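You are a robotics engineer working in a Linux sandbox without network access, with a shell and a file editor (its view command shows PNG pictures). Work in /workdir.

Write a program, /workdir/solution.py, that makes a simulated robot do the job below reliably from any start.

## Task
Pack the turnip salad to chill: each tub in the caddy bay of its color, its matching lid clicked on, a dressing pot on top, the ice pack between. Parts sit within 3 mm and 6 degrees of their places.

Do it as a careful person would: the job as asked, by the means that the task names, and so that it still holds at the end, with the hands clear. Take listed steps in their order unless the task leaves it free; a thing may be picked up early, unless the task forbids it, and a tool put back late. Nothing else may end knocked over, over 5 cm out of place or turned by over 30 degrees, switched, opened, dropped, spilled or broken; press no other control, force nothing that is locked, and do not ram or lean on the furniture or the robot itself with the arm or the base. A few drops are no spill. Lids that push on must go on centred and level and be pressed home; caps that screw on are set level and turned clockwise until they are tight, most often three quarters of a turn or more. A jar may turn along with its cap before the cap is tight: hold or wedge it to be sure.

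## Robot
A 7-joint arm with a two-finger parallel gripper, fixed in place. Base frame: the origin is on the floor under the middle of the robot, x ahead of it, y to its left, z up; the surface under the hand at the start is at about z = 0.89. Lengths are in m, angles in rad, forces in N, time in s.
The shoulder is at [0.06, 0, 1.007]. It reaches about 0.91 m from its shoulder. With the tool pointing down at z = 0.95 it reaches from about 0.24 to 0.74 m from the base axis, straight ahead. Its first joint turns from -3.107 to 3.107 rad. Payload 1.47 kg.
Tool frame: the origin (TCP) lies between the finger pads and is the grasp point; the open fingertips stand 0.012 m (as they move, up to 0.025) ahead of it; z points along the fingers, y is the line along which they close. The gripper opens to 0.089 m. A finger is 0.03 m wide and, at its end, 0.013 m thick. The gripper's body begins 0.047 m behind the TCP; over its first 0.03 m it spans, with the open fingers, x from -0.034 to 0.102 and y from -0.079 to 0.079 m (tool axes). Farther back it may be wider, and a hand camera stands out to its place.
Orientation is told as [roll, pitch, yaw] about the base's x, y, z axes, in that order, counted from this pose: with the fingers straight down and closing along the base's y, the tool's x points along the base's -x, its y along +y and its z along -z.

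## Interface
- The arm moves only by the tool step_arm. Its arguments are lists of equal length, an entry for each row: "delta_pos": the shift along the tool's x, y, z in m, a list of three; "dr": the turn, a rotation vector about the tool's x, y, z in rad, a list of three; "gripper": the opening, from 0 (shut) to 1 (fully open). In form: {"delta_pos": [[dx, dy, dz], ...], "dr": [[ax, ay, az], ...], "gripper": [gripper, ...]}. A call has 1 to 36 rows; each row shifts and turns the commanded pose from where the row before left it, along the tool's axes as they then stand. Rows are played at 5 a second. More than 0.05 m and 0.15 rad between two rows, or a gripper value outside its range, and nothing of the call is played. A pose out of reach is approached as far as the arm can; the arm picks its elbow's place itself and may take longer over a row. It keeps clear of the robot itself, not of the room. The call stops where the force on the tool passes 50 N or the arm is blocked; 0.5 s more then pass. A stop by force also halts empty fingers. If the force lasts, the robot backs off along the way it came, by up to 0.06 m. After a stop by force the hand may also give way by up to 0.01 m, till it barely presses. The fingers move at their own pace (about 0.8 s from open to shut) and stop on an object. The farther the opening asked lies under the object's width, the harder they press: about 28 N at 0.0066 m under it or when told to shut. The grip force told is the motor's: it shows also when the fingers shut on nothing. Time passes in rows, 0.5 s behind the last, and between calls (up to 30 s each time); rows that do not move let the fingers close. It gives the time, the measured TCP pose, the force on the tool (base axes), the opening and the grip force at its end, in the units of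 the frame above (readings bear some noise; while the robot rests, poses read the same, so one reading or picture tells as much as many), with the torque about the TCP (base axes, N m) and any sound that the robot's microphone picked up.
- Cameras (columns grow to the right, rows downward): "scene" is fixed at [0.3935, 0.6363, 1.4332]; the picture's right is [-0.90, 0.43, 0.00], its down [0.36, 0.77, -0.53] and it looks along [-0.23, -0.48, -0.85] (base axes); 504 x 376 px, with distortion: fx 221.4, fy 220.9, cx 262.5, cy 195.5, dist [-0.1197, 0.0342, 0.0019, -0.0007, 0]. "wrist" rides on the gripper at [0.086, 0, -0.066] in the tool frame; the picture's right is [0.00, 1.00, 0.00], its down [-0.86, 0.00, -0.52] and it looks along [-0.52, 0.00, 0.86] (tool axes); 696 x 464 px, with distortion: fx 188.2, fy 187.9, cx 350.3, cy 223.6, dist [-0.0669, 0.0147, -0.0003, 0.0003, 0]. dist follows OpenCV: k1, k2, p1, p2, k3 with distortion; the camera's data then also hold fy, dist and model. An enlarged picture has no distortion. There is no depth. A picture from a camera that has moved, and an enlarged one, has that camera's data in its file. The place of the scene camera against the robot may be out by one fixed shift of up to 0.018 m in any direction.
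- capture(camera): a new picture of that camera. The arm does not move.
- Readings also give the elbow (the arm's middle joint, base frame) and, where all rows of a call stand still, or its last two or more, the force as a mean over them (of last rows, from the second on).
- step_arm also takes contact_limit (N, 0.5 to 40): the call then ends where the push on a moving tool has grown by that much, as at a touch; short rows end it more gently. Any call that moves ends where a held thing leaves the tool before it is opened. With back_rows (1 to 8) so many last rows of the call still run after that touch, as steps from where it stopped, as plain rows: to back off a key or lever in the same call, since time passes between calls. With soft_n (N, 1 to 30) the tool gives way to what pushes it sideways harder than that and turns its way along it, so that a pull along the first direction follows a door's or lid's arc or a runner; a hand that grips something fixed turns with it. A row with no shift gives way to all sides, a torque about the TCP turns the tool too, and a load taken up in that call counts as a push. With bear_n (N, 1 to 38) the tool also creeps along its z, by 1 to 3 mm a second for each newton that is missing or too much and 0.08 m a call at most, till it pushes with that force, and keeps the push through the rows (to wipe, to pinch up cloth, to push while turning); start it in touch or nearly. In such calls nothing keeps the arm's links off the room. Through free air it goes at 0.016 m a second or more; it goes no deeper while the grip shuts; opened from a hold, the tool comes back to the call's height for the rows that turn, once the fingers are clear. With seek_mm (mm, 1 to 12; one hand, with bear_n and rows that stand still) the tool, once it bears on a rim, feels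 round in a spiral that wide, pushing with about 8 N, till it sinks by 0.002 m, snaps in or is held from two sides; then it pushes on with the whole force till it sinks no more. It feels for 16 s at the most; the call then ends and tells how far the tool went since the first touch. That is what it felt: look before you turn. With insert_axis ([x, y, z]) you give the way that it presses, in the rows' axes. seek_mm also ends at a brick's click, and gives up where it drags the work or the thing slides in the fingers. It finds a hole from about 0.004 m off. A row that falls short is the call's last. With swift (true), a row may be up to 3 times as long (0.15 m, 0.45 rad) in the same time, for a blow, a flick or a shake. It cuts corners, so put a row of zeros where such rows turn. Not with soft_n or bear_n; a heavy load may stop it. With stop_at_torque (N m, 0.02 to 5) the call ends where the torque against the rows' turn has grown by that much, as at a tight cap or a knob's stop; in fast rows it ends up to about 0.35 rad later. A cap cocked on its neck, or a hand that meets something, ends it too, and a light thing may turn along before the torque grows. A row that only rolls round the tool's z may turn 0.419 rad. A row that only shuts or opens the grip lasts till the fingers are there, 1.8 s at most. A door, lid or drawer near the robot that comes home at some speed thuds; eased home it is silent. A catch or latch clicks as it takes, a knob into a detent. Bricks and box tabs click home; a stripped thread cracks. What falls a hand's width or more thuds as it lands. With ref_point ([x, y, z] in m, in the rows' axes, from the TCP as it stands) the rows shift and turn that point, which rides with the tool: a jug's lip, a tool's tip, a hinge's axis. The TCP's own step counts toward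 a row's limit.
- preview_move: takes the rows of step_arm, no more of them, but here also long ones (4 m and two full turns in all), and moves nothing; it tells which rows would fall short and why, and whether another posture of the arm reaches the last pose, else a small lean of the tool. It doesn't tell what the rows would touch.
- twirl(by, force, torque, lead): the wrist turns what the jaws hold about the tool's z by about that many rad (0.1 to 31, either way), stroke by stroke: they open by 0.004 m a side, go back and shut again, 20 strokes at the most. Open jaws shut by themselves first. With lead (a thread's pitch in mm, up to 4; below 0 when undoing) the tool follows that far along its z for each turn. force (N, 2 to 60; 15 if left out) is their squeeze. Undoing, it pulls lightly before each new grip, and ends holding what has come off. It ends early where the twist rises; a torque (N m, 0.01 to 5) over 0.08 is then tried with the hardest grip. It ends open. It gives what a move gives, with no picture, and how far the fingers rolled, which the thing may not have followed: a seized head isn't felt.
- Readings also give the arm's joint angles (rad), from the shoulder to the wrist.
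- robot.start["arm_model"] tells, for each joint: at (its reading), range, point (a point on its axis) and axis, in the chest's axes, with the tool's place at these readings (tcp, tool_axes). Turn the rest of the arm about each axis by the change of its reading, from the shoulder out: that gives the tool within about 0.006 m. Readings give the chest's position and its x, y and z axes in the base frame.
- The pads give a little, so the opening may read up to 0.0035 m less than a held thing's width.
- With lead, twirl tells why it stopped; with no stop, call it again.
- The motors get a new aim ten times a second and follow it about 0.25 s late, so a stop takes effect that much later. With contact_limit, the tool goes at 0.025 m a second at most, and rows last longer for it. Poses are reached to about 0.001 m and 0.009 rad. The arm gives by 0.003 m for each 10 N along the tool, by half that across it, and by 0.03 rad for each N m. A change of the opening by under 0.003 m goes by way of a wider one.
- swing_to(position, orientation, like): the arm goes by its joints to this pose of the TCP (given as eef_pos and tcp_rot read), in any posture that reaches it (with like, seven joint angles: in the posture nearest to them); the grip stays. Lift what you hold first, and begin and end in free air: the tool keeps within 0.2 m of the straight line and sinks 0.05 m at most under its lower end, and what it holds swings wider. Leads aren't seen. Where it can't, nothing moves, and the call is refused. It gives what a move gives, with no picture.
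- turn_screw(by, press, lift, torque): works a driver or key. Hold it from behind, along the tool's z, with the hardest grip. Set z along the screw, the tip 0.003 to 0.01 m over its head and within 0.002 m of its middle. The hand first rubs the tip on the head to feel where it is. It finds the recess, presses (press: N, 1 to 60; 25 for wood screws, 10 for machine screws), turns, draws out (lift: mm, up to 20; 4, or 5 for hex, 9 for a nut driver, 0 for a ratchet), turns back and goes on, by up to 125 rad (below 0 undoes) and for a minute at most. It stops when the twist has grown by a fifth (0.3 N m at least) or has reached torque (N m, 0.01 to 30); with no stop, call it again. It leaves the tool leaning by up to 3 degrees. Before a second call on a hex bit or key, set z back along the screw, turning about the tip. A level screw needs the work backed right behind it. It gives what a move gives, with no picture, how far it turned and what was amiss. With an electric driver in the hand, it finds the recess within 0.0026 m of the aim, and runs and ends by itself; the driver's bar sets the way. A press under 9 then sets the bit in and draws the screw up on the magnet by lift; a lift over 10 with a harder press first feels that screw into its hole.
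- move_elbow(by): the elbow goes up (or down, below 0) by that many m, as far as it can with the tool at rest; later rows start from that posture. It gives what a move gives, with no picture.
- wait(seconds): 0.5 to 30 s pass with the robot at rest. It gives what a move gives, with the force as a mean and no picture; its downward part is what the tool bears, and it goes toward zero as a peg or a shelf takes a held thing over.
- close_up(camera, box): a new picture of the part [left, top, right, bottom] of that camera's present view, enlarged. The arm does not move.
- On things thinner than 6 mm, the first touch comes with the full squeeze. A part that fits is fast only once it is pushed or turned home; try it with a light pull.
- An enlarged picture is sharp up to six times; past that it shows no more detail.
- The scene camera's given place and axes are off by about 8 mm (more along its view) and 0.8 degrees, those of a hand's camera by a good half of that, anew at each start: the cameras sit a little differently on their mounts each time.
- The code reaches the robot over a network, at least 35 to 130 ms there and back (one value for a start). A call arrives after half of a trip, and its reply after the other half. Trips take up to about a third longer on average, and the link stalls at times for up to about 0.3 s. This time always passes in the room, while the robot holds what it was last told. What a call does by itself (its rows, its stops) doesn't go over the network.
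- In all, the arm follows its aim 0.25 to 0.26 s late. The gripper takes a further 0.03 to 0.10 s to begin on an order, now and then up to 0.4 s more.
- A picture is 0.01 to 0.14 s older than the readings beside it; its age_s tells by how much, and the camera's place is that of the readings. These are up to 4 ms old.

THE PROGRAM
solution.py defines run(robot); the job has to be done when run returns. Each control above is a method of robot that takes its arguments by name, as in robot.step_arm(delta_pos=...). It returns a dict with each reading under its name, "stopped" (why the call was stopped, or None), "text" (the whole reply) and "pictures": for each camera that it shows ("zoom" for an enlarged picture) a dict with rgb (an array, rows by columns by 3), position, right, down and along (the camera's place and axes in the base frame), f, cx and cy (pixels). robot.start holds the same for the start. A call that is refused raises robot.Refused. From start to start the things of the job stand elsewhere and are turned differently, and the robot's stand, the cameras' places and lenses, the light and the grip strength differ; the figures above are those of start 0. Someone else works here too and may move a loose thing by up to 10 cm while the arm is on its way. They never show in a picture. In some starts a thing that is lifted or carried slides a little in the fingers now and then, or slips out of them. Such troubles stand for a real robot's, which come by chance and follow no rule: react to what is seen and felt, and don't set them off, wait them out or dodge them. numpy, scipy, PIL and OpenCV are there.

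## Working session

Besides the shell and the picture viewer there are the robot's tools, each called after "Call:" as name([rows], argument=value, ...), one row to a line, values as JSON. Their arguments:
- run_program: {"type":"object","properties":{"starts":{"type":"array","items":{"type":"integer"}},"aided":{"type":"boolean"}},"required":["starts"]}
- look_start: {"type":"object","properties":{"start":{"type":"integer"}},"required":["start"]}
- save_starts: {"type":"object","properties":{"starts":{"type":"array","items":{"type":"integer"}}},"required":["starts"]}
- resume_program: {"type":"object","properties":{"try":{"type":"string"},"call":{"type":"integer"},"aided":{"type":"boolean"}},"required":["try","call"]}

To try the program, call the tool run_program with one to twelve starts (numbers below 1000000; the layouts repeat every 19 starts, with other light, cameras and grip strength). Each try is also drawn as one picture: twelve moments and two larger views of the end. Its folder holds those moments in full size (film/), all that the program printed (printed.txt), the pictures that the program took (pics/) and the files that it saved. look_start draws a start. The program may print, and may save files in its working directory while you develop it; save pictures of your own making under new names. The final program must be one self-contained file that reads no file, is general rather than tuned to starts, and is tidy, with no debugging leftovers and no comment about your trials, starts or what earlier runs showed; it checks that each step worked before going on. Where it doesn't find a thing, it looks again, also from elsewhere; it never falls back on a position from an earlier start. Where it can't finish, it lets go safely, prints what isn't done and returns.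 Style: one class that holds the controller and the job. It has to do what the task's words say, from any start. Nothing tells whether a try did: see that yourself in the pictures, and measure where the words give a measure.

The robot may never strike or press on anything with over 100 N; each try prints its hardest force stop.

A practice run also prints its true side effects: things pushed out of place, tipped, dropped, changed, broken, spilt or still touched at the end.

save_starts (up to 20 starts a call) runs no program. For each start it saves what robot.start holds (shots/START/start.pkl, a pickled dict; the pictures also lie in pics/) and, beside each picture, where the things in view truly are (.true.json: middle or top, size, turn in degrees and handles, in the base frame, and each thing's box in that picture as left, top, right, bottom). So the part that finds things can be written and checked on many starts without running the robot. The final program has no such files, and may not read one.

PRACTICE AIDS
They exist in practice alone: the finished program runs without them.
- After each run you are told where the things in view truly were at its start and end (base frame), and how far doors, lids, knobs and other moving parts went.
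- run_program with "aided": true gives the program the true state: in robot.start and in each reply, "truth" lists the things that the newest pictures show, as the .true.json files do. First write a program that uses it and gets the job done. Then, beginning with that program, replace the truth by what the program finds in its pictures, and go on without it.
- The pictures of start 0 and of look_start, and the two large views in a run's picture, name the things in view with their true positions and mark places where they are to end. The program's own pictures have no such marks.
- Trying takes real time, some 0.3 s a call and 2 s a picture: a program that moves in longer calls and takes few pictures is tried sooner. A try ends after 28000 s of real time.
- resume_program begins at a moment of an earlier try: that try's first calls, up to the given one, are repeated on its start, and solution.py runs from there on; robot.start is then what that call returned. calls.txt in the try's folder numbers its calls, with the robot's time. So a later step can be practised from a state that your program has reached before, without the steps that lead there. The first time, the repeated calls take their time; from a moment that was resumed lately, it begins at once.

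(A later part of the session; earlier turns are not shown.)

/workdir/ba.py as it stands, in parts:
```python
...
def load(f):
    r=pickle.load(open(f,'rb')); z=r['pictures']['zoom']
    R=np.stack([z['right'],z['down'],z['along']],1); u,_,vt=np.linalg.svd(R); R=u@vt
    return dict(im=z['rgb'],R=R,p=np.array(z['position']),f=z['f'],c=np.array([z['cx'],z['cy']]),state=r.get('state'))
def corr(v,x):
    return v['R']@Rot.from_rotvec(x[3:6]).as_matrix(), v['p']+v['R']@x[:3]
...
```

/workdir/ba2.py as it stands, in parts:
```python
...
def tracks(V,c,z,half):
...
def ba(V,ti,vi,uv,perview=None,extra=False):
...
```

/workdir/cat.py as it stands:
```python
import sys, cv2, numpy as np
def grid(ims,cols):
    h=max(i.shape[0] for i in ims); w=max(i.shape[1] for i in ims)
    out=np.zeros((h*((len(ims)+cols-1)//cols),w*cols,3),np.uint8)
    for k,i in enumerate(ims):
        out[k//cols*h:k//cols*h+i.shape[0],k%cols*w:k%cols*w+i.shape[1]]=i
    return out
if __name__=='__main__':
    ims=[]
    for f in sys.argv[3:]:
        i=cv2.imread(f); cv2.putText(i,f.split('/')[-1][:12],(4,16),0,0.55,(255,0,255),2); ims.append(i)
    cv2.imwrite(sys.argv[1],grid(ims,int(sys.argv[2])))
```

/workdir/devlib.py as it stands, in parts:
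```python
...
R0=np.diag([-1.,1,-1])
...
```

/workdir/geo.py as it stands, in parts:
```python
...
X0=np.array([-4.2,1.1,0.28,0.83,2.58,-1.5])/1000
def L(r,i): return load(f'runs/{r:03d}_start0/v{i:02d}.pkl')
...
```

View /workdir/v/a.png

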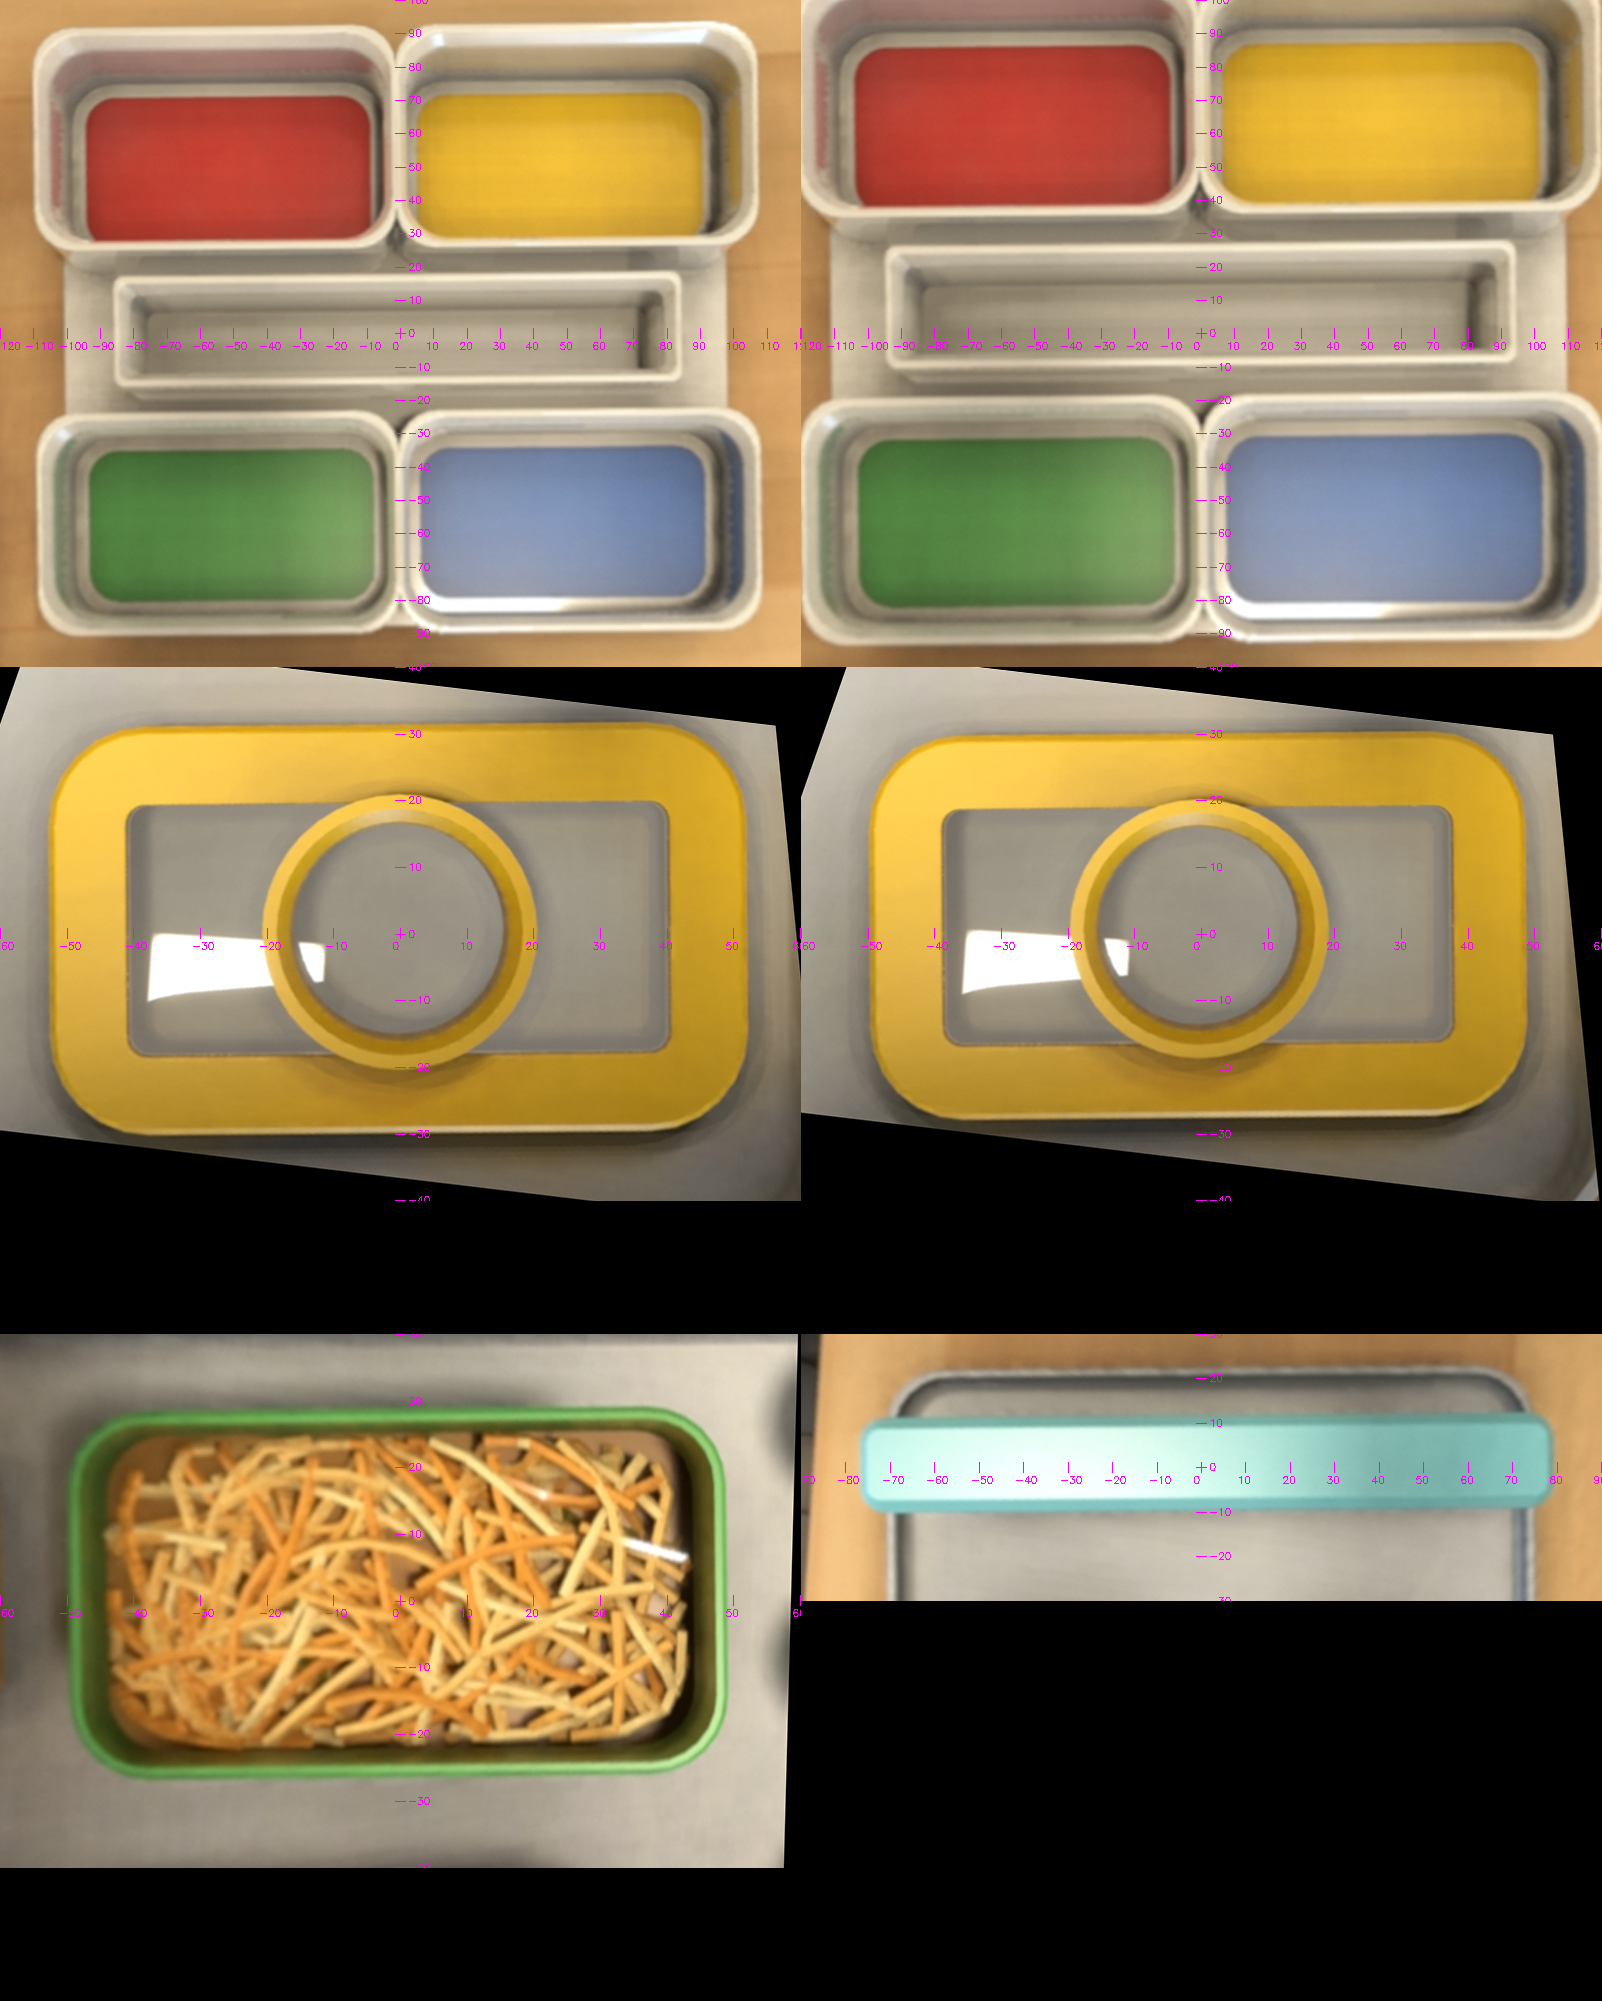

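```bash
cd /workdir; cat > geofit.py <<'E'
from geo import *
def rrect(a,b,r,nx=12,ny=6,nc=3):
    P=[];N=[]
    if nx:
        for s in (1,-1):
            for t in (np.arange(nx)+.5)/nx*2-1: P.append([t*(a-r),s*b]); N.append([0,s])
            for t in (np.arange(ny)+.5)/ny*2-1: P.append([s*a,t*(b-r)]); N.append([s,0])
    for t in (np.arange(4*nc)+.5)/(4*nc)*2*np.pi:
        n=np.array([np.cos(t),np.sin(t)]); P.append(np.sign(n)*[a-r,b-r]+r*n); N.append(n)
    return np.array(P),np.array(N,float)
par=dict(cx=364,cy=283,cyaw=-48,bx=54.5,by=58.5,fa=47,fb=25.5,fr=9,fz=895,
  lx=657,ly=-51,lyaw=-41,gx=555,gy=37,gyaw=-40,wa=41,wb=19,wr=2,wz=905,rr=19.3,rz=915,la=53,lb=31,lr=14,lz=904,
  tx=194,ty=506,tyaw=-46,ux=129,uy=442,uyaw=-44,ta=50,tb=28,tr=11,tz=946,
  p1x=247,p1y=419,p2x=214,p2y=387,pr=15.5,pz=932, ix=511,iy=137,iyaw=49,ia=80,ib=11,iz=978,
  ra=54.5,rb=32.5,rrr=15,rimz=921,
  h0=-4.2,h1=1.1,h2=.28,h3=.83,h4=2.58,h5=-1.5,k0=0,k1=0,k2=0,k3=0)
keys=list(par)
def place(P,N,x,y,yaw,z,off=(0,0)):
    a=np.radians(yaw); R=np.array([[np.cos(a),-np.sin(a)],[np.sin(a),np.cos(a)]])
    return np.c_[(P+off)@R.T+[x,y],np.full(len(P),z)]/1000, np.c_[N@R.T,np.zeros(len(P))]
def contour(name,p):
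    k=name[0]
    if k=='floor': return place(*rrect(p['fa'],p['fb'],p['fr']),p['cx'],p['cy'],p['cyaw'],p['fz'],(name[1]*p['bx'],name[2]*p['by']))
    o=name[1]
    if k=='win': return place(*rrect(p['wa'],p['wb'],p['wr']),p[o+'x'],p[o+'y'],p[o+'yaw'],p['wz'])
    if k=='lid': return place(*rrect(p['la'],p['lb'],p['lr']),p[o+'x'],p[o+'y'],p[o+'yaw'],p['lz'])
    if k=='ring': return place(*rrect(p['rr'],p['rr'],p['rr'],0,0,10),p[o+'x'],p[o+'y'],p[o+'yaw'],p['rz'])
    if k=='tub': return place(*rrect(p['ta'],p['tb'],p['tr']),p[o+'x'],p[o+'y'],p[o+'yaw'],p['tz'])
    if k=='pot': return place(*rrect(p['pr'],p['pr'],p['pr'],0,0,8),p[o+'x'],p[o+'y'],0,p['pz'])
    if k=='ice': return place(*rrect(p['ia'],p['ib'],4),p[o+'x'],p[o+'y'],p[o+'yaw'],p['iz'])
def proj(v,p,X):
    R,c=corr(v,np.array([p[f'h{i}'] for i in range(6)])/1000)
    q=(X-c)@R; n=q[:,:2]/q[:,2:]
    n=n*(1+p['k0']/1000)*(1+p['k1']/1000*(n**2).sum(1,keepdims=True))+np.array([p['k2'],p['k3']])/1000
    return n*v['f']+v['c']
obs=[]
for i in range(9):
    for a in (1,-1):
        for b in (1,-1): obs.append((L(5,i),('floor',a,b)))
for i in (13,14,15,16): obs+= [(L(5,i),(k,'l')) for k in ('win','lid','ring')]
for i in (12,10,17): obs+= [(L(5,i),(k,'g')) for k in ('win','lid','ring')]
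for i in range(10):
    obs+=[(L(4,i),('tub','t')),(L(4,i),('tub','u')),(L(4,i),('pot','p1')),(L(4,i),('pot','p2'))]
for i in (10,11,17): obs.append((L(5,i),('ice','i')))
def measure(v,name,p,rng):
    X,N=contour(name,p); cam=corr(v,X0)[1]
    to=cam-X; tan=(to*N).sum(1)/to[:,2]
    k=name[0]
    ok=np.ones(len(X),bool)
    if k=='floor': ok=tan<0.15
    if k in('lid','tub','pot','ice','ring'): ok=tan<(0.0)
    if k=='win':
        o=name[1]; ok=np.linalg.norm(X[:,:2]*1000-[p[o+'x'],p[o+'y']],axis=1)>31
    if k=='ring':
        o=name[1]; a=np.radians(p[o+'yaw']); ok&=abs(N[:,0]*np.cos(a)+N[:,1]*np.sin(a))>0.6
    u=proj(v,p,X); T=np.cross(N,[0,0,1]); t=proj(v,p,X+T*1e-4)-u; t/=np.linalg.norm(t,axis=1,keepdims=True)
    n=np.c_[-t[:,1],t[:,0]]; w=((proj(v,p,X+N*1e-3)-u)*n).sum(1); n*=np.sign(w)[:,None]; w=abs(w)
    h,wd=v['im'].shape[:2]
    ok&=(u[:,0]>12)&(u[:,0]<wd-12)&(u[:,1]>12)&(u[:,1]<h-12)
    s=np.arange(-20,20.1,0.5)
    prof=0
    for d in (-2,-1,0,1,2):
        q=u[:,None]+n[:,None]*s[None,:,None]+d*t[:,None]
        prof=prof+np.stack([map_coordinates(v['im'][:,:,c].astype(float),[q[...,1],q[...,0]],order=1,mode='nearest') for c in range(3)],-1)
    g=gaussian_filter1d(prof,2,axis=1,order=1)
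    if k!='pot': g=g-0.8*g.mean(-1,keepdims=True)
    m=np.linalg.norm(g,axis=-1)
    j=np.clip((m*np.exp(-0.5*(s[None]/(w[:,None]*rng))**2)).argmax(1),1,len(s)-2); r=np.arange(len(j))
    for _ in range(4): j=np.clip(j+np.where(m[r,j+1]>m[r,j],1,np.where(m[r,j-1]>m[r,j],-1,0)),1,len(s)-2)
    a,b,c=m[r,j-1],m[r,j],m[r,j+1]
    e=s[j]+0.5*np.clip(0.5*(a-c)/np.minimum(a-2*b+c,-1e-9),-1,1)
    return ok,u+n*e[:,None],n,w
def fit(par,fixed,OFF=0):
    free=[k for k in keys if k not in fixed]
    p=dict(par)
    for rng,sc in ((2.5,1),(1.5,0.3),(1,0.15)):
        M=[(v,name)+measure(v,name,p,rng) for v,name in obs]
        M=[m for m in M if m[2].sum()>3]
        def res(x,split=False):
            q=dict(p); q.update(zip(free,x)); C={}
            out=[]
            for v,name,ok,e,n,w in M:
                if name not in C: C[name]=contour(name,q)[0]
                out.append(((proj(v,q,C[name][ok])-e[ok])*n[ok]).sum(1)/w[ok])
            return out if split else np.concatenate(out)
        r=least_squares(res,[p[k] for k in free],loss='cauchy',f_scale=sc,max_nfev=15); p.update(zip(free,r.x))
    print('med',np.median(abs(r.fun)).round(3),' '.join(f'{k}={p[k]:.2f}' for k in keys))
    D={}
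    for m,e in zip(M,res(r.x,True)): D.setdefault(m[1][0],[]).append(e)
    print({k:round(float(np.median(abs(np.concatenate(e)))),3) for k,e in D.items()})
    return p
if __name__=='__main__':
    un=['ra','rb','rrr','rimz']
    p=fit(par,un+['k0','k1','k2','k3'])
    p=fit(p,un)
E
time python3 geofit.py
```

```text
med 0.095 cx=364.45 cy=284.53 cyaw=-47.73 bx=54.43 by=57.95 fa=46.73 fb=24.77 fr=10.16 fz=899.51 lx=657.25 ly=-49.86 lyaw=-40.81 gx=555.08 gy=38.47 gyaw=-39.93 wa=40.99 wb=18.96 wr=3.20 wz=904.59 rr=19.50 rz=914.38 la=52.88 lb=30.94 lr=15.13 lz=903.72 tx=194.73 ty=507.32 tyaw=-45.63 ux=128.91 uy=442.88 uyaw=-43.67 ta=50.08 tb=28.00 tr=12.36 tz=944.71 p1x=247.89 p1y=420.82 p2x=214.34 p2y=387.94 pr=15.46 pz=931.21 ix=510.82 iy=139.06 iyaw=49.14 ia=79.20 ib=10.52 iz=977.07 ra=54.50 rb=32.50 rrr=15.00 rimz=921.00 h0=-4.72 h1=1.23 h2=-0.53 h3=-0.11 h4=2.02 h5=3.08 k0=0.00 k1=0.00 k2=0.00 k3=0.00
{'floor': 0.104, 'win': 0.103, 'lid': 0.109, 'ring': 0.068, 'tub': 0.088, 'pot': 0.086, 'ice': 0.165}
med 0.096 cx=364.44 cy=284.53 cyaw=-47.73 bx=54.43 by=57.97 fa=46.75 fb=24.79 fr=10.18 fz=899.54 lx=657.23 ly=-49.83 lyaw=-40.82 gx=555.08 gy=38.48 gyaw=-39.91 wa=40.99 wb=18.95 wr=3.18 wz=904.61 rr=19.48 rz=914.51 la=52.90 lb=30.94 lr=15.13 lz=903.72 tx=194.71 ty=507.35 tyaw=-45.62 ux=128.84 uy=442.87 uyaw=-43.66 ta=50.10 tb=28.02 tr=12.37 tz=944.75 p1x=247.91 p1y=420.81 p2x=214.33 p2y=387.91 pr=15.48 pz=931.15 ix=510.85 iy=139.06 iyaw=49.14 ia=79.24 ib=10.53 iz=977.09 ra=54.50 rb=32.50 rrr=15.00 rimz=921.00 h0=-4.82 h1=1.22 h2=-0.29 h3=-1.82 h4=1.03 h5=2.89 k0=-2.57 k1=-0.71 k2=-1.62 k3=1.38
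{'floor': 0.108, 'win': 0.091, 'lid': 0.116, 'ring': 0.07, 'tub': 0.08, 'pot': 0.089, 'ice': 0.153}
real	1m38.444s
user	1m42.135s
sys	0m0.609s
```

```bash
cd /workdir; cat > chk.py <<'E'
from geo import *
V=[L(4,i) for i in range(23)]+[L(5,i) for i in range(18)]
M=np.array([0.086,0,-0.066])
a=np.radians(31); RM=np.array([[0,1,0],[-np.cos(a),0,-np.sin(a)],[-np.sin(a),0,np.cos(a)]]).T
D=[]
for v in V:
    s=v['state']; R=Rot.from_euler('xyz',s['tcp_rot']).as_matrix()@R0
    d=v['p']-s['eef_pos']-R@M; e=Rot.from_matrix(v['R']@(R@RM).T).as_rotvec()
    D.append(np.r_[d,e,Rot.from_matrix((R@RM).T@v['R']).as_rotvec()]*1000)
D=np.array(D); print(D[::3].round(2)); print(D.mean(0).round(2),D.std(0).round(2))
for s in range(19):
    d=pickle.load(open(f'shots/{s}/start.pkl','rb')); z=d['pictures']['wrist']
    R=Rot.from_euler('xyz',d['tcp_rot']).as_matrix()@R0
    Rc=np.stack([z['right'],z['down'],z['along']],1)
    print(s,((z['position']-d['eef_pos']-R@M)*1000).round(1),(Rot.from_matrix((R@RM).T@Rc).as_rotvec()*1000).round(1),z['f'],z['cx'],z['cy'],z['dist'][:2],((np.array(d['arm_model']['tcp'])+[0,0,1.007]-d['eef_pos'])*1000).round(1),d['chest position'])
E
python3 chk.py
```

```text
[[ 0.44  1.42 -0.03 -1.17 -0.59  1.25 -1.26  0.36 -1.25]
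 [ 0.66  1.27 -0.13  0.99  1.94  0.9  -0.77 -1.28 -1.82]
 [ 0.98  0.56 -0.51  4.84  3.21 -0.12 -5.74 -0.79 -0.37]
 [ 0.54  0.89  0.43  3.88  1.08  0.88 -3.6  -1.85 -0.77]
 [ 0.55  1.32  0.    1.94  2.4  -0.17 -1.62 -1.86 -1.86]
 [ 0.92  0.49  0.1   3.97  1.64  0.65 -4.29  0.04  0.68]
 [ 0.31  0.55 -0.18  4.75  1.61 -0.35 -4.66 -1.    1.62]
 [ 0.96  1.25 -0.41  1.04  2.21 -0.05 -1.7  -0.78 -1.57]
 [ 0.7   1.38 -0.05  1.21  1.97  1.67 -0.65 -1.77 -2.15]
 [ 0.71  1.24 -0.37 -0.95  3.57  1.81 -3.29 -1.96 -1.5 ]
 [ 0.37  1.26 -0.6   2.96  0.85  1.73 -2.78 -1.45 -1.63]
 [ 0.69  0.57 -0.5   3.99  1.99 -0.15 -4.29 -1.11 -0.49]
 [ 0.57  0.83 -0.39  2.39  1.07  0.22 -2.49 -0.58 -0.6 ]
 [ 0.61  1.15  0.09  0.4   2.53  0.89 -1.61 -2.14 -0.46]]
[ 0.63  1.02 -0.14  1.87  1.77  0.41 -2.88 -0.99 -0.58] [0.21 0.37 0.31 2.14 1.19 0.89 1.48 0.92 0.95]
0 [ 0.   1.1 -0.2] [-2.   1.8  0.8] 188.2 350.3 223.6 [-0.0669  0.0147] [-0.1  0.   0.1] [0.0001, -0.0002, 1.007]
1 [-0.2 -0.1 -0.6] [-2.1  0.   0.3] 188.2 350.3 223.6 [-0.0669  0.0147] [ 0.1  0.  -0. ] [0.0001, -0.0001, 1.007]
2 [ 0.3 -0.8 -0.3] [-2.9 -0.6 -1.5] 188.2 350.3 223.6 [-0.0669  0.0147] [ 0.  -0.1 -0.2] [0.0001, -0.0001, 1.0068]
3 [-0.6  0.9 -0.3] [-4.3  1.2  0.8] 188.2 350.3 223.6 [-0.0669  0.0147] [-0.2  0.  -0.1] [0.0, -0.0001, 1.007]
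4 [-0.4  1.1 -0.2] [-2.1 -0.1 -0.7] 188.2 350.3 223.6 [-0.0669  0.0147] [-0.1 -0.1  0.1] [-0.0001, 0.0001, 1.007]
5 [-0.8  0.8 -0.2] [-2.5  1.1  0.7] 188.2 350.3 223.6 [-0.0669  0.0147] [ 0.   0.  -0.1] [-0.0001, 0.0, 1.0071]
6 [-1.4 -0.2 -0.2] [-1.1  0.4 -1.5] 188.2 350.3 223.6 [-0.0669  0.0147] [ 0.  -0.1 -0.1] [0.0, -0.0, 1.0069]
7 [-0.3  1.  -0.2] [-3.8  0.  -1.2] 188.2 350.3 223.6 [-0.0669  0.0147] [-0.1  0.2 -0. ] [0.0, -0.0002, 1.007]
8 [ 0.8 -0.3 -0.6] [-1.5 -0.2 -0.6] 188.2 350.3 223.6 [-0.0669  0.0147] [ 0.  -0.2 -0.2] [-0.0001, -0.0, 1.0071]
9 [-1.2  0.3 -0.2] [-2.9  1.3 -0.4] 188.2 350.3 223.6 [-0.0669  0.0147] [ 0.3 -0.1 -0.2] [-0.0, -0.0002, 1.007]
10 [-0.9  0.4 -0.1] [-2.6 -1.   0.8] 188.2 350.3 223.6 [-0.0669  0.0147] [ 0.1 -0.3 -0. ] [-0.0001, 0.0001, 1.007]
11 [ 0.4  0.5 -0.2] [-2.6 -0.2 -0.5] 188.2 350.3 223.6 [-0.0669  0.0147] [ 0.  -0.1 -0.1] [0.0001, 0.0001, 1.0072]
12 [ 0.2 -0.8 -0.5] [-1.4 -1.1  1. ] 188.2 350.3 223.6 [-0.0669  0.0147] [ 0.  -0.1 -0.1] [0.0001, 0.0002, 1.007]
13 [-0.3 -1.2 -0.4] [-2.9  0.7 -0. ] 188.2 350.3 223.6 [-0.0669  0.0147] [ 0.  -0.1  0. ] [-0.0001, 0.0001, 1.007]
14 [-0.6 -0.6  0.2] [-2.2 -1.2 -0.9] 188.2 350.3 223.6 [-0.0669  0.0147] [0.1 0.1 0.2] [-0.0, 0.0002, 1.007]
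15 [-0.7 -0.8 -0.2] [-2.9  1.4  0.6] 188.2 350.3 223.6 [-0.0669  0.0147] [0.1 0.  0. ] [0.0001, 0.0001, 1.0072]
16 [-1.4 -0.3  0.1] [-3.2 -1.4  0.5] 188.2 350.3 223.6 [-0.0669  0.0147] [-0.1 -0.2  0.3] [0.0001, 0.0, 1.007]
17 [ 0.5 -0.1 -0.3] [-2.5 -1.  -0.3] 188.2 350.3 223.6 [-0.0669  0.0147] [0. 0. 0.] [-0.0001, -0.0, 1.0071]
18 [-0.6 -0.7 -0.2] [-2.1  0.7 -0.1] 188.2 350.3 223.6 [-0.0669  0.0147] [ 0.1  0.  -0.1] [0.0, -0.0001, 1.0069]
```

```bash
cd /workdir; cat > chk2.py <<'E'
from geo import *
import ba2
V=[L(4,i) for i in range(23)]+[L(5,i) for i in range(18)]
M=np.array([0.086,0,-0.066])
a=np.radians(31); RM=np.array([[0,1,0],[-np.cos(a),0,-np.sin(a)],[-np.sin(a),0,np.cos(a)]]).T
A=[];b=[];c=[];B=[]
for v in V:
    s=v['state']; R=Rot.from_euler('xyz',s['tcp_rot']).as_matrix()@R0
    A.append(np.c_[np.eye(3),R]); b.append(v['p']-s['eef_pos']-R@M); c.append(Rot.from_matrix(v['R']@(R@RM).T).as_rotvec())
    B.append(np.c_[np.eye(3),R,np.kron(np.eye(3),v['p']-[0.35,0.25,1.1])])
A=np.vstack(A);B=np.vstack(B)
for y in (b,c):
  for AA in (A,B):
    y=np.ravel(y)*1000; x=np.linalg.lstsq(AA,y,rcond=None)[0]; print(x.round(2),(y-AA@x).reshape(-1,3).std(0).round(2)); y=y/1000
V=[L(4,i) for i in range(9)]
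T=ba2.tracks(V,[0.2,0.46],0.935,0.14)
ba2.ba(V,*T)
for w in (1,0.5):
  W=[]
  for v in V:
    s=v['state']; R=Rot.from_euler('xyz',s['tcp_rot']).as_matrix()@R0
    u=dict(v); u['R']=Rot.from_rotvec(w*Rot.from_matrix(R@RM@v['R'].T).as_rotvec()).as_matrix()@v['R']; u['p']=(s['eef_pos']+R@M)*w+(1-w)*v['p']; W.append(u)
  ba2.ba(W,*T)
E
python3 chk2.py
```

```text
[ 0.43  1.06 -0.17  0.4   0.03  0.06] [0.2  0.2  0.28]
[ 0.43  1.06 -0.26  0.41  0.03  0.01 -0.32 -0.09 -0.18 -0.16 -0.25 -0.09
  0.12  0.17  0.85] [0.2  0.19 0.28]
[ 1.53  0.43  0.99  0.2  -2.59  0.67] [0.84 0.69 0.79]
[ 1.37  0.27  1.28  0.22 -2.62  0.7   0.26  0.78  3.46 -2.65 -1.58  1.9
  0.87  0.91 -5.53] [0.82 0.61 0.71]
464 tracks med px 0.19 [-4.21  1.08  0.28  0.83  2.58 -1.5   0.    0.    0.    0.  ]
464 tracks med px 0.249 [-3.59  1.58 -0.83 -1.04  2.33 -7.75  0.    0.    0.    0.  ]
464 tracks med px 0.194 [-3.89  1.32 -0.26 -0.11  2.43 -4.66  0.    0.    0.    0.  ]
```

```bash
cd /workdir; cat > devlib.py <<'E'
import numpy as np, pickle
from scipy.spatial.transform import Rotation as Rot
R0=np.diag([-1.,1,-1])
def tool(yaw,pitch=0,roll=0):
    return Rot.from_euler('xyz',[roll,pitch,yaw]).as_matrix()@R0
def tip(w): return 0.012+np.sqrt(0.055**2-(0.035465-(0.0888-w)/2)**2)-0.042039
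class Dev:
    def __init__(s,robot):
        s.r=robot; s.last=robot.start; s.g=1.0
    @property
    def p(s): return np.array(s.last['eef_pos'])
    @property
    def R(s): return Rot.from_euler('xyz',s.last['tcp_rot']).as_matrix()@R0
    def rows(s,p,R,step=0.04,rs=0.14):
        p0,Ra=s.p,s.R
        rv=Rot.from_matrix(Ra.T@R).as_rotvec() if R is not None else np.zeros(3)
        n=max(1,int(np.ceil(max(np.linalg.norm(p-p0)/step,np.linalg.norm(rv)/rs))))
        dp=[];dr=[];Rc=Ra
        for i in range(n):
            dp.append((Rc.T@(p-p0)/n).tolist()); dr.append((rv/n).tolist()); Rc=Rc@Rot.from_rotvec(rv/n).as_matrix()
        return dp,dr
    def say(s,tag):
        extra=[l for l in s.last['text'].split('\n') if l.split(':')[0] not in ('time','eef_pos','tcp_rot','wrist_force','ft_torque','width','grasp_force','joint angles','elbow',"joints allow a turn about the tool's z of",'chest position','chest axes')]
        print(tag,'z',s.p[2],'F',s.last['wrist_force'],'T',s.last['ft_torque'],'w',s.last['width'],s.last['grasp_force'],s.last['stopped'] or '',extra or '')
    def move(s,p,R=None,w=None,step=0.04,still=0,**k):
        if w is not None: s.g=min(1,w/0.0888)
        p=np.array(p,float)
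        dp,dr=s.rows(p,R,step)
        dp+=[[0,0,0]]*still; dr+=[[0,0,0]]*still
        s.last=s.r.step_arm(delta_pos=dp,dr=dr,gripper=[s.g]*len(dp),**k)
        s.say(f'move err {np.round((s.p-p)*1000,1)}')
        return s.last
    def grip(s,w,n=3,**k):
        s.g=min(1,w/0.0888)
        s.last=s.r.step_arm(delta_pos=[[0,0,0]]*n,dr=[[0,0,0]]*n,gripper=[s.g]*n,**k); s.say('grip')
    def down(s,p,R):
        p=np.array(p)
        for h in (0.012,0.006,0.003,0):
            s.move(p+[0,0,h],R if h==0.012 else None,step=0.02)
        for i in range(3):
            if np.linalg.norm((s.p-p)[:2])<0.0004: break
            s.move([p[0],p[1],s.p[2]])
    def save(s,name,rep):
        rep=dict(rep); rep['state']={k:v for k,v in s.last.items() if k!='pictures'}
        pickle.dump(rep,open(f'{name}.pkl','wb'))
    def zoom(s,name,box,camera='wrist'):
        r=s.r.close_up(camera=camera,box=box); s.save(name,r); return r
    def truth(s,name):
        print('   TRUTH',[t for t in s.last.get('truth',[]) if name in t['name']])
E
cat > explore3.py <<'E'
def run(robot):
    d=Dev(robot); Z=np.array([0,0,1.])
    b=np.array([0.43,1.06,0])/1000
    cad=np.array([364.45,284.53,0])/1000-b; y=np.radians(-47.79)
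    u=np.array([np.cos(y),np.sin(y),0]); w=np.array([-u[1],u[0],0])
    tub=np.array([194.73,507.32,0])/1000-b; ty=np.radians(-45.7)
    lid=np.array([555.08,38.47,0])/1000-b; ly=np.radians(-40)
    pot=np.array([247.89,420.82,0])/1000-b
    ice=np.array([510.82,139.06,0])/1000-b; iy=np.radians(49.1)
    bay=cad-0.0545*u-0.058*w
    HB=[200,120,500,320]
    zt=0.946-0.022+tip(0.056)
    d.move(tub+Z*1.02,tool(ty),w=0.072); d.down(tub+Z*zt,tool(ty)); d.grip(0.0)
    d.zoom('v00',HB)
    d.move(tub+Z*(zt+0.06),step=0.02,still=3); d.zoom('v01',HB); d.truth('green salad')
    d.move(bay+Z*(zt+0.06),tool(y),step=0.025); d.zoom('v02',HB)
    d.down(bay+Z*(zt+0.005+0.025),tool(y))
    d.move(bay+Z*(zt),contact_limit=5); d.grip(0.07); d.move(bay+Z*1.03); d.zoom('v03',[200,20,500,220]); d.truth('green salad')
    zl=0.9046+0.001+tip(0.039)
    d.move(bay+Z*1.08,tool(y-1.57)); d.move(lid+Z*1.08,tool(ly-np.pi),w=0.052)
    d.down(lid+Z*zl,tool(ly-np.pi)); d.grip(0.0); d.zoom('v04',HB)
    d.move(lid+Z*1.03,step=0.02,still=3); d.zoom('v05',HB); d.truth('green tub lid')
    d.move(bay+Z*1.03,tool(y-np.pi)); d.zoom('v06',HB)
    d.down(bay+Z*(zl+0.057+0.003),tool(y-np.pi)); d.zoom('v07',HB)
    d.move(bay+Z*(zl+0.04),contact_limit=3); d.zoom('v08',HB)
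    for f in (5,10,15,20,25,30,35):
        d.grip(0,n=5,bear_n=f)
    d.zoom('v09',HB)
    d.move(d.p+Z*0.002); d.grip(0.052); d.move(bay+Z*1.04); d.zoom('v10',[200,20,500,220]); d.truth('green')
    zp=0.932-0.016+tip(0.031)
    d.move(pot+Z*1.04,tool(y-1.57),w=0.045); d.down(pot+Z*zp,tool(y-1.57)); d.grip(0); d.zoom('v11',HB)
    d.move(pot+Z*1.03,step=0.02,still=3); d.move(bay+Z*1.03); d.zoom('v12',HB)
    d.down(bay+Z*(zp+0.075),tool(y-1.57)); d.move(bay+Z*(zp+0.05),contact_limit=3); d.grip(0.045); d.move(bay+Z*1.06); d.zoom('v13',[200,20,500,220]); d.truth('pot')
    zi=0.98-0.025+tip(0.022)
    d.move(ice+Z*1.06,tool(iy-np.pi),w=0.04); d.down(ice+Z*zi,tool(iy-np.pi)); d.grip(0); d.zoom('v14',[150,20,550,320])
    d.move(ice+Z*(zi+0.11),step=0.02,still=3); d.move(cad+Z*(zi+0.11),tool(y-np.pi)); d.zoom('v15',[150,20,550,320])
    d.down(cad+Z*(zi+0.03),tool(y-np.pi)); d.move(cad+Z*(zi-0.005),contact_limit=4); d.grip(0.035); d.move(cad+Z*1.08); d.zoom('v16',[200,20,500,220]); d.truth('ice')
    d.zoom('v17',[150,130,290,240],'scene')
E
cat devlib.py explore3.py > solution.py
```

```text
(no output)
```

Call:
run_program(starts=[0], aided=true)

```text
start 0: the program ran to its end; ended at 114 s after 103 calls; force stops 0; side effects: none; picture: runs/006_start0/film.png
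truly, at the start (base frame, m): stoneware caddy middle [0.364, 0.283, 0.905], turned -48.0 degrees; red salad tub middle [0.129, 0.442, 0.92], turned -44.0 degrees; dressing pot middle [0.18, 0.354, 0.913], turned -46.0 degrees; yellow salad tub middle [0.103, 0.6, 0.92], turned -45.0 degrees; dressing pot middle [0.214, 0.387, 0.913], turned -46.0 degrees; green salad tub middle [0.194, 0.506, 0.92], turned -46.0 degrees; dressing pot middle [0.247, 0.419, 0.913], turned -46.0 degrees; blue salad tub middle [0.037, 0.535, 0.92], turned -47.0 degrees; dressing pot middle [0.281, 0.452, 0.913], turned -46.0 degrees; ice pack middle [0.511, 0.137, 0.937], turned 49.0 degrees; red tub lid middle [0.718, 0.02, 0.904], turned -42.0 degrees; yellow tub lid middle [0.657, -0.051, 0.904], turned -41.0 degrees; green tub lid middle [0.555, 0.037, 0.904], turned -40.0 degrees; blue tub lid middle [0.616, 0.108, 0.904], turned -39.0 degrees; tub tray middle [0.138, 0.497, 0.896], turned -46.0 degrees; salad bowl lid middle [0.405, 0.616, 0.9], turned 155.0 degrees
truly, at the end (base frame, m): stoneware caddy middle [0.364, 0.283, 0.905], turned -48.0 degrees; red salad tub middle [0.129, 0.442, 0.92], turned -44.0 degrees; dressing pot middle [0.18, 0.354, 0.913], turned -46.0 degrees; yellow salad tub middle [0.103, 0.6, 0.92], turned -45.0 degrees; dressing pot middle [0.214, 0.387, 0.913], turned -46.0 degrees; green salad tub middle [0.285, 0.285, 0.925], turned -48.0 degrees; dressing pot middle [0.285, 0.284, 0.973], turned -46.0 degrees; blue salad tub middle [0.037, 0.535, 0.92], turned -47.0 degrees; dressing pot middle [0.281, 0.452, 0.913], turned -46.0 degrees; ice pack middle [0.363, 0.283, 0.942], turned -48.0 degrees; red tub lid middle [0.718, 0.02, 0.904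], turned -42.0 degrees; yellow tub lid middle [0.657, -0.051, 0.904], turned -41.0 degrees; green tub lid middle [0.285, 0.285, 0.954], turned -48.0 degrees; blue tub lid middle [0.616, 0.108, 0.904], turned -39.0 degrees; sponge middle [0.658, 0.247, 0.906]; tub tray middle [0.138, 0.497, 0.896], turned -46.0 degrees
truly, parts that move: processor speed dial turns from 0 (shut) to 100 (open) degrees: 0 at the start, 0 to 0 on the way, 0 at the end
re': [0.285, 0.284, 0.973], 'size': [0.031, 0.031, 0.038], 'yaw': -46.0, 'tilt': 0, 'foot_top_z': [0.954, 0.992]}, {'name': 'dressing pot', 'centre': [0.281, 0.452, 0.913], 'size': [0.031, 0.031, 0.038], 'yaw': -46.0, 'tilt': 0, 'foot_top_z': [0.894, 0.932]}]
move err [-2.6  2.   1.3] z 1.0613 F [0.8, -0.3, -0.3] T [0.0, 0.02, 0.0] w 0.0399 0.1  
move err [-0.1 -3.6 -1.5] z 0.9904 F [0.0, 0.5, -0.6] T [0.0, 0.03, 0.01] w 0.0399 0.1  
move err [-0.2  0.8 -0.8] z 0.9851 F [0.6, 0.6, 0.3] T [-0.01, -0.02, -0.01] w 0.0399 0.1  
move err [-0.1  0.9 -0. ] z 0.9829 F [0.2, 0.6, 0.3] T [-0.01, -0.05, 0.02] w 0.0399 0.1  
move err [ 0.9 -0.6  0.9] z 0.9808 F [-0.5, 0.3, -0.6] T [-0.02, 0.0, -0.05] w 0.0399 0.1  
move err [-0.2 -0.1  0.2] z 0.981 F [-1.0, -0.9, -0.4] T [0.01, 0.01, -0.03] w 0.0399 0.0  
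grip z 0.9801 F [0.2, 0.0, 0.7] T [0.01, -0.03, 0.0] w 0.0219 28.2  ['mean force: [0.16, -0.04, 0.3]']
move err [0.3 0.4 1.7] z 1.0916 F [0.9, -0.2, -2.9] T [0.03, 0.01, 0.01] w 0.0219 28.1  ['mean force: [0.0, -0.13, -2.44]']
move err [ 0.8 -1.9 -0.7] z 1.0892 F [0.1, -0.2, -2.7] T [0.05, 0.0, 0.01] w 0.0219 27.7  
move err [-0.2  2.  -1.2] z 1.0207 F [-0.1, 0.6, -3.2] T [0.02, -0.01, -0.01] w 0.0219 27.4  
move err [-0.1 -0.5  0.1] z 1.016 F [0.8, 0.1, -2.8] T [0.0, 0.05, 0.0] w 0.0219 27.5  
move err [-1.1 -0.1 -0.6] z 1.0123 F [-0.3, -0.5, -2.5] T [0.0, 0.03, 0.01] w 0.0219 28.3  
move err [1.  0.5 0.3] z 1.0102 F [-0.4, -0.2, -2.9] T [0.01, 0.0, -0.03] w 0.0219 28.2  
move err [ 0.9  0.6 -0.8] z 1.0094 F [0.2, -0.1, -2.4] T [-0.01, -0.02, -0.02] w 0.0219 27.8  
move err [-0.5  0.1  0.8] z 1.0102 F [0.2, -0.7, -2.8] T [0.02, 0.01, 0.01] w 0.0219 27.7  
move err [-0.4  0.1  0. ] z 1.0102 F [0.3, 0.2, -2.4] T [0.03, 0.03, 0.0] w 0.0219 27.7  
move err [-0.6 -0.6 10. ] z 0.9849 F [-0.6, 0.0, -0.5] T [0.01, 0.02, 0.05] w 0.0219 27.8 stopped in row 1: the force on the tool changed by as much as was asked; the commanded pose now lies on the row's line, as far along as the tool got ["stopped in row 1: the force on the tool changed by as much as was asked; the commanded pose now lies on the row's line, as far along as the tool got"]
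grip z 0.984 F [-0.3, -0.7, 0.5] T [-0.02, 0.01, 0.04] w 0.0345 0.1  ['mean force: [0.03, 0.06, 0.1]']
move err [ 3.5 -1.2  2.6] z 1.0826 F [0.2, -0.4, -0.4] T [0.03, 0.01, 0.02] w 0.0345 0.1  
   TRUTH [{'name': 'ice pack', 'centre': [0.363, 0.283, 0.942], 'size': [0.16, 0.022, 0.086], 'yaw': -48.0, 'tilt': 0, 'foot_top_z': [0.899, 0.985]}]
```

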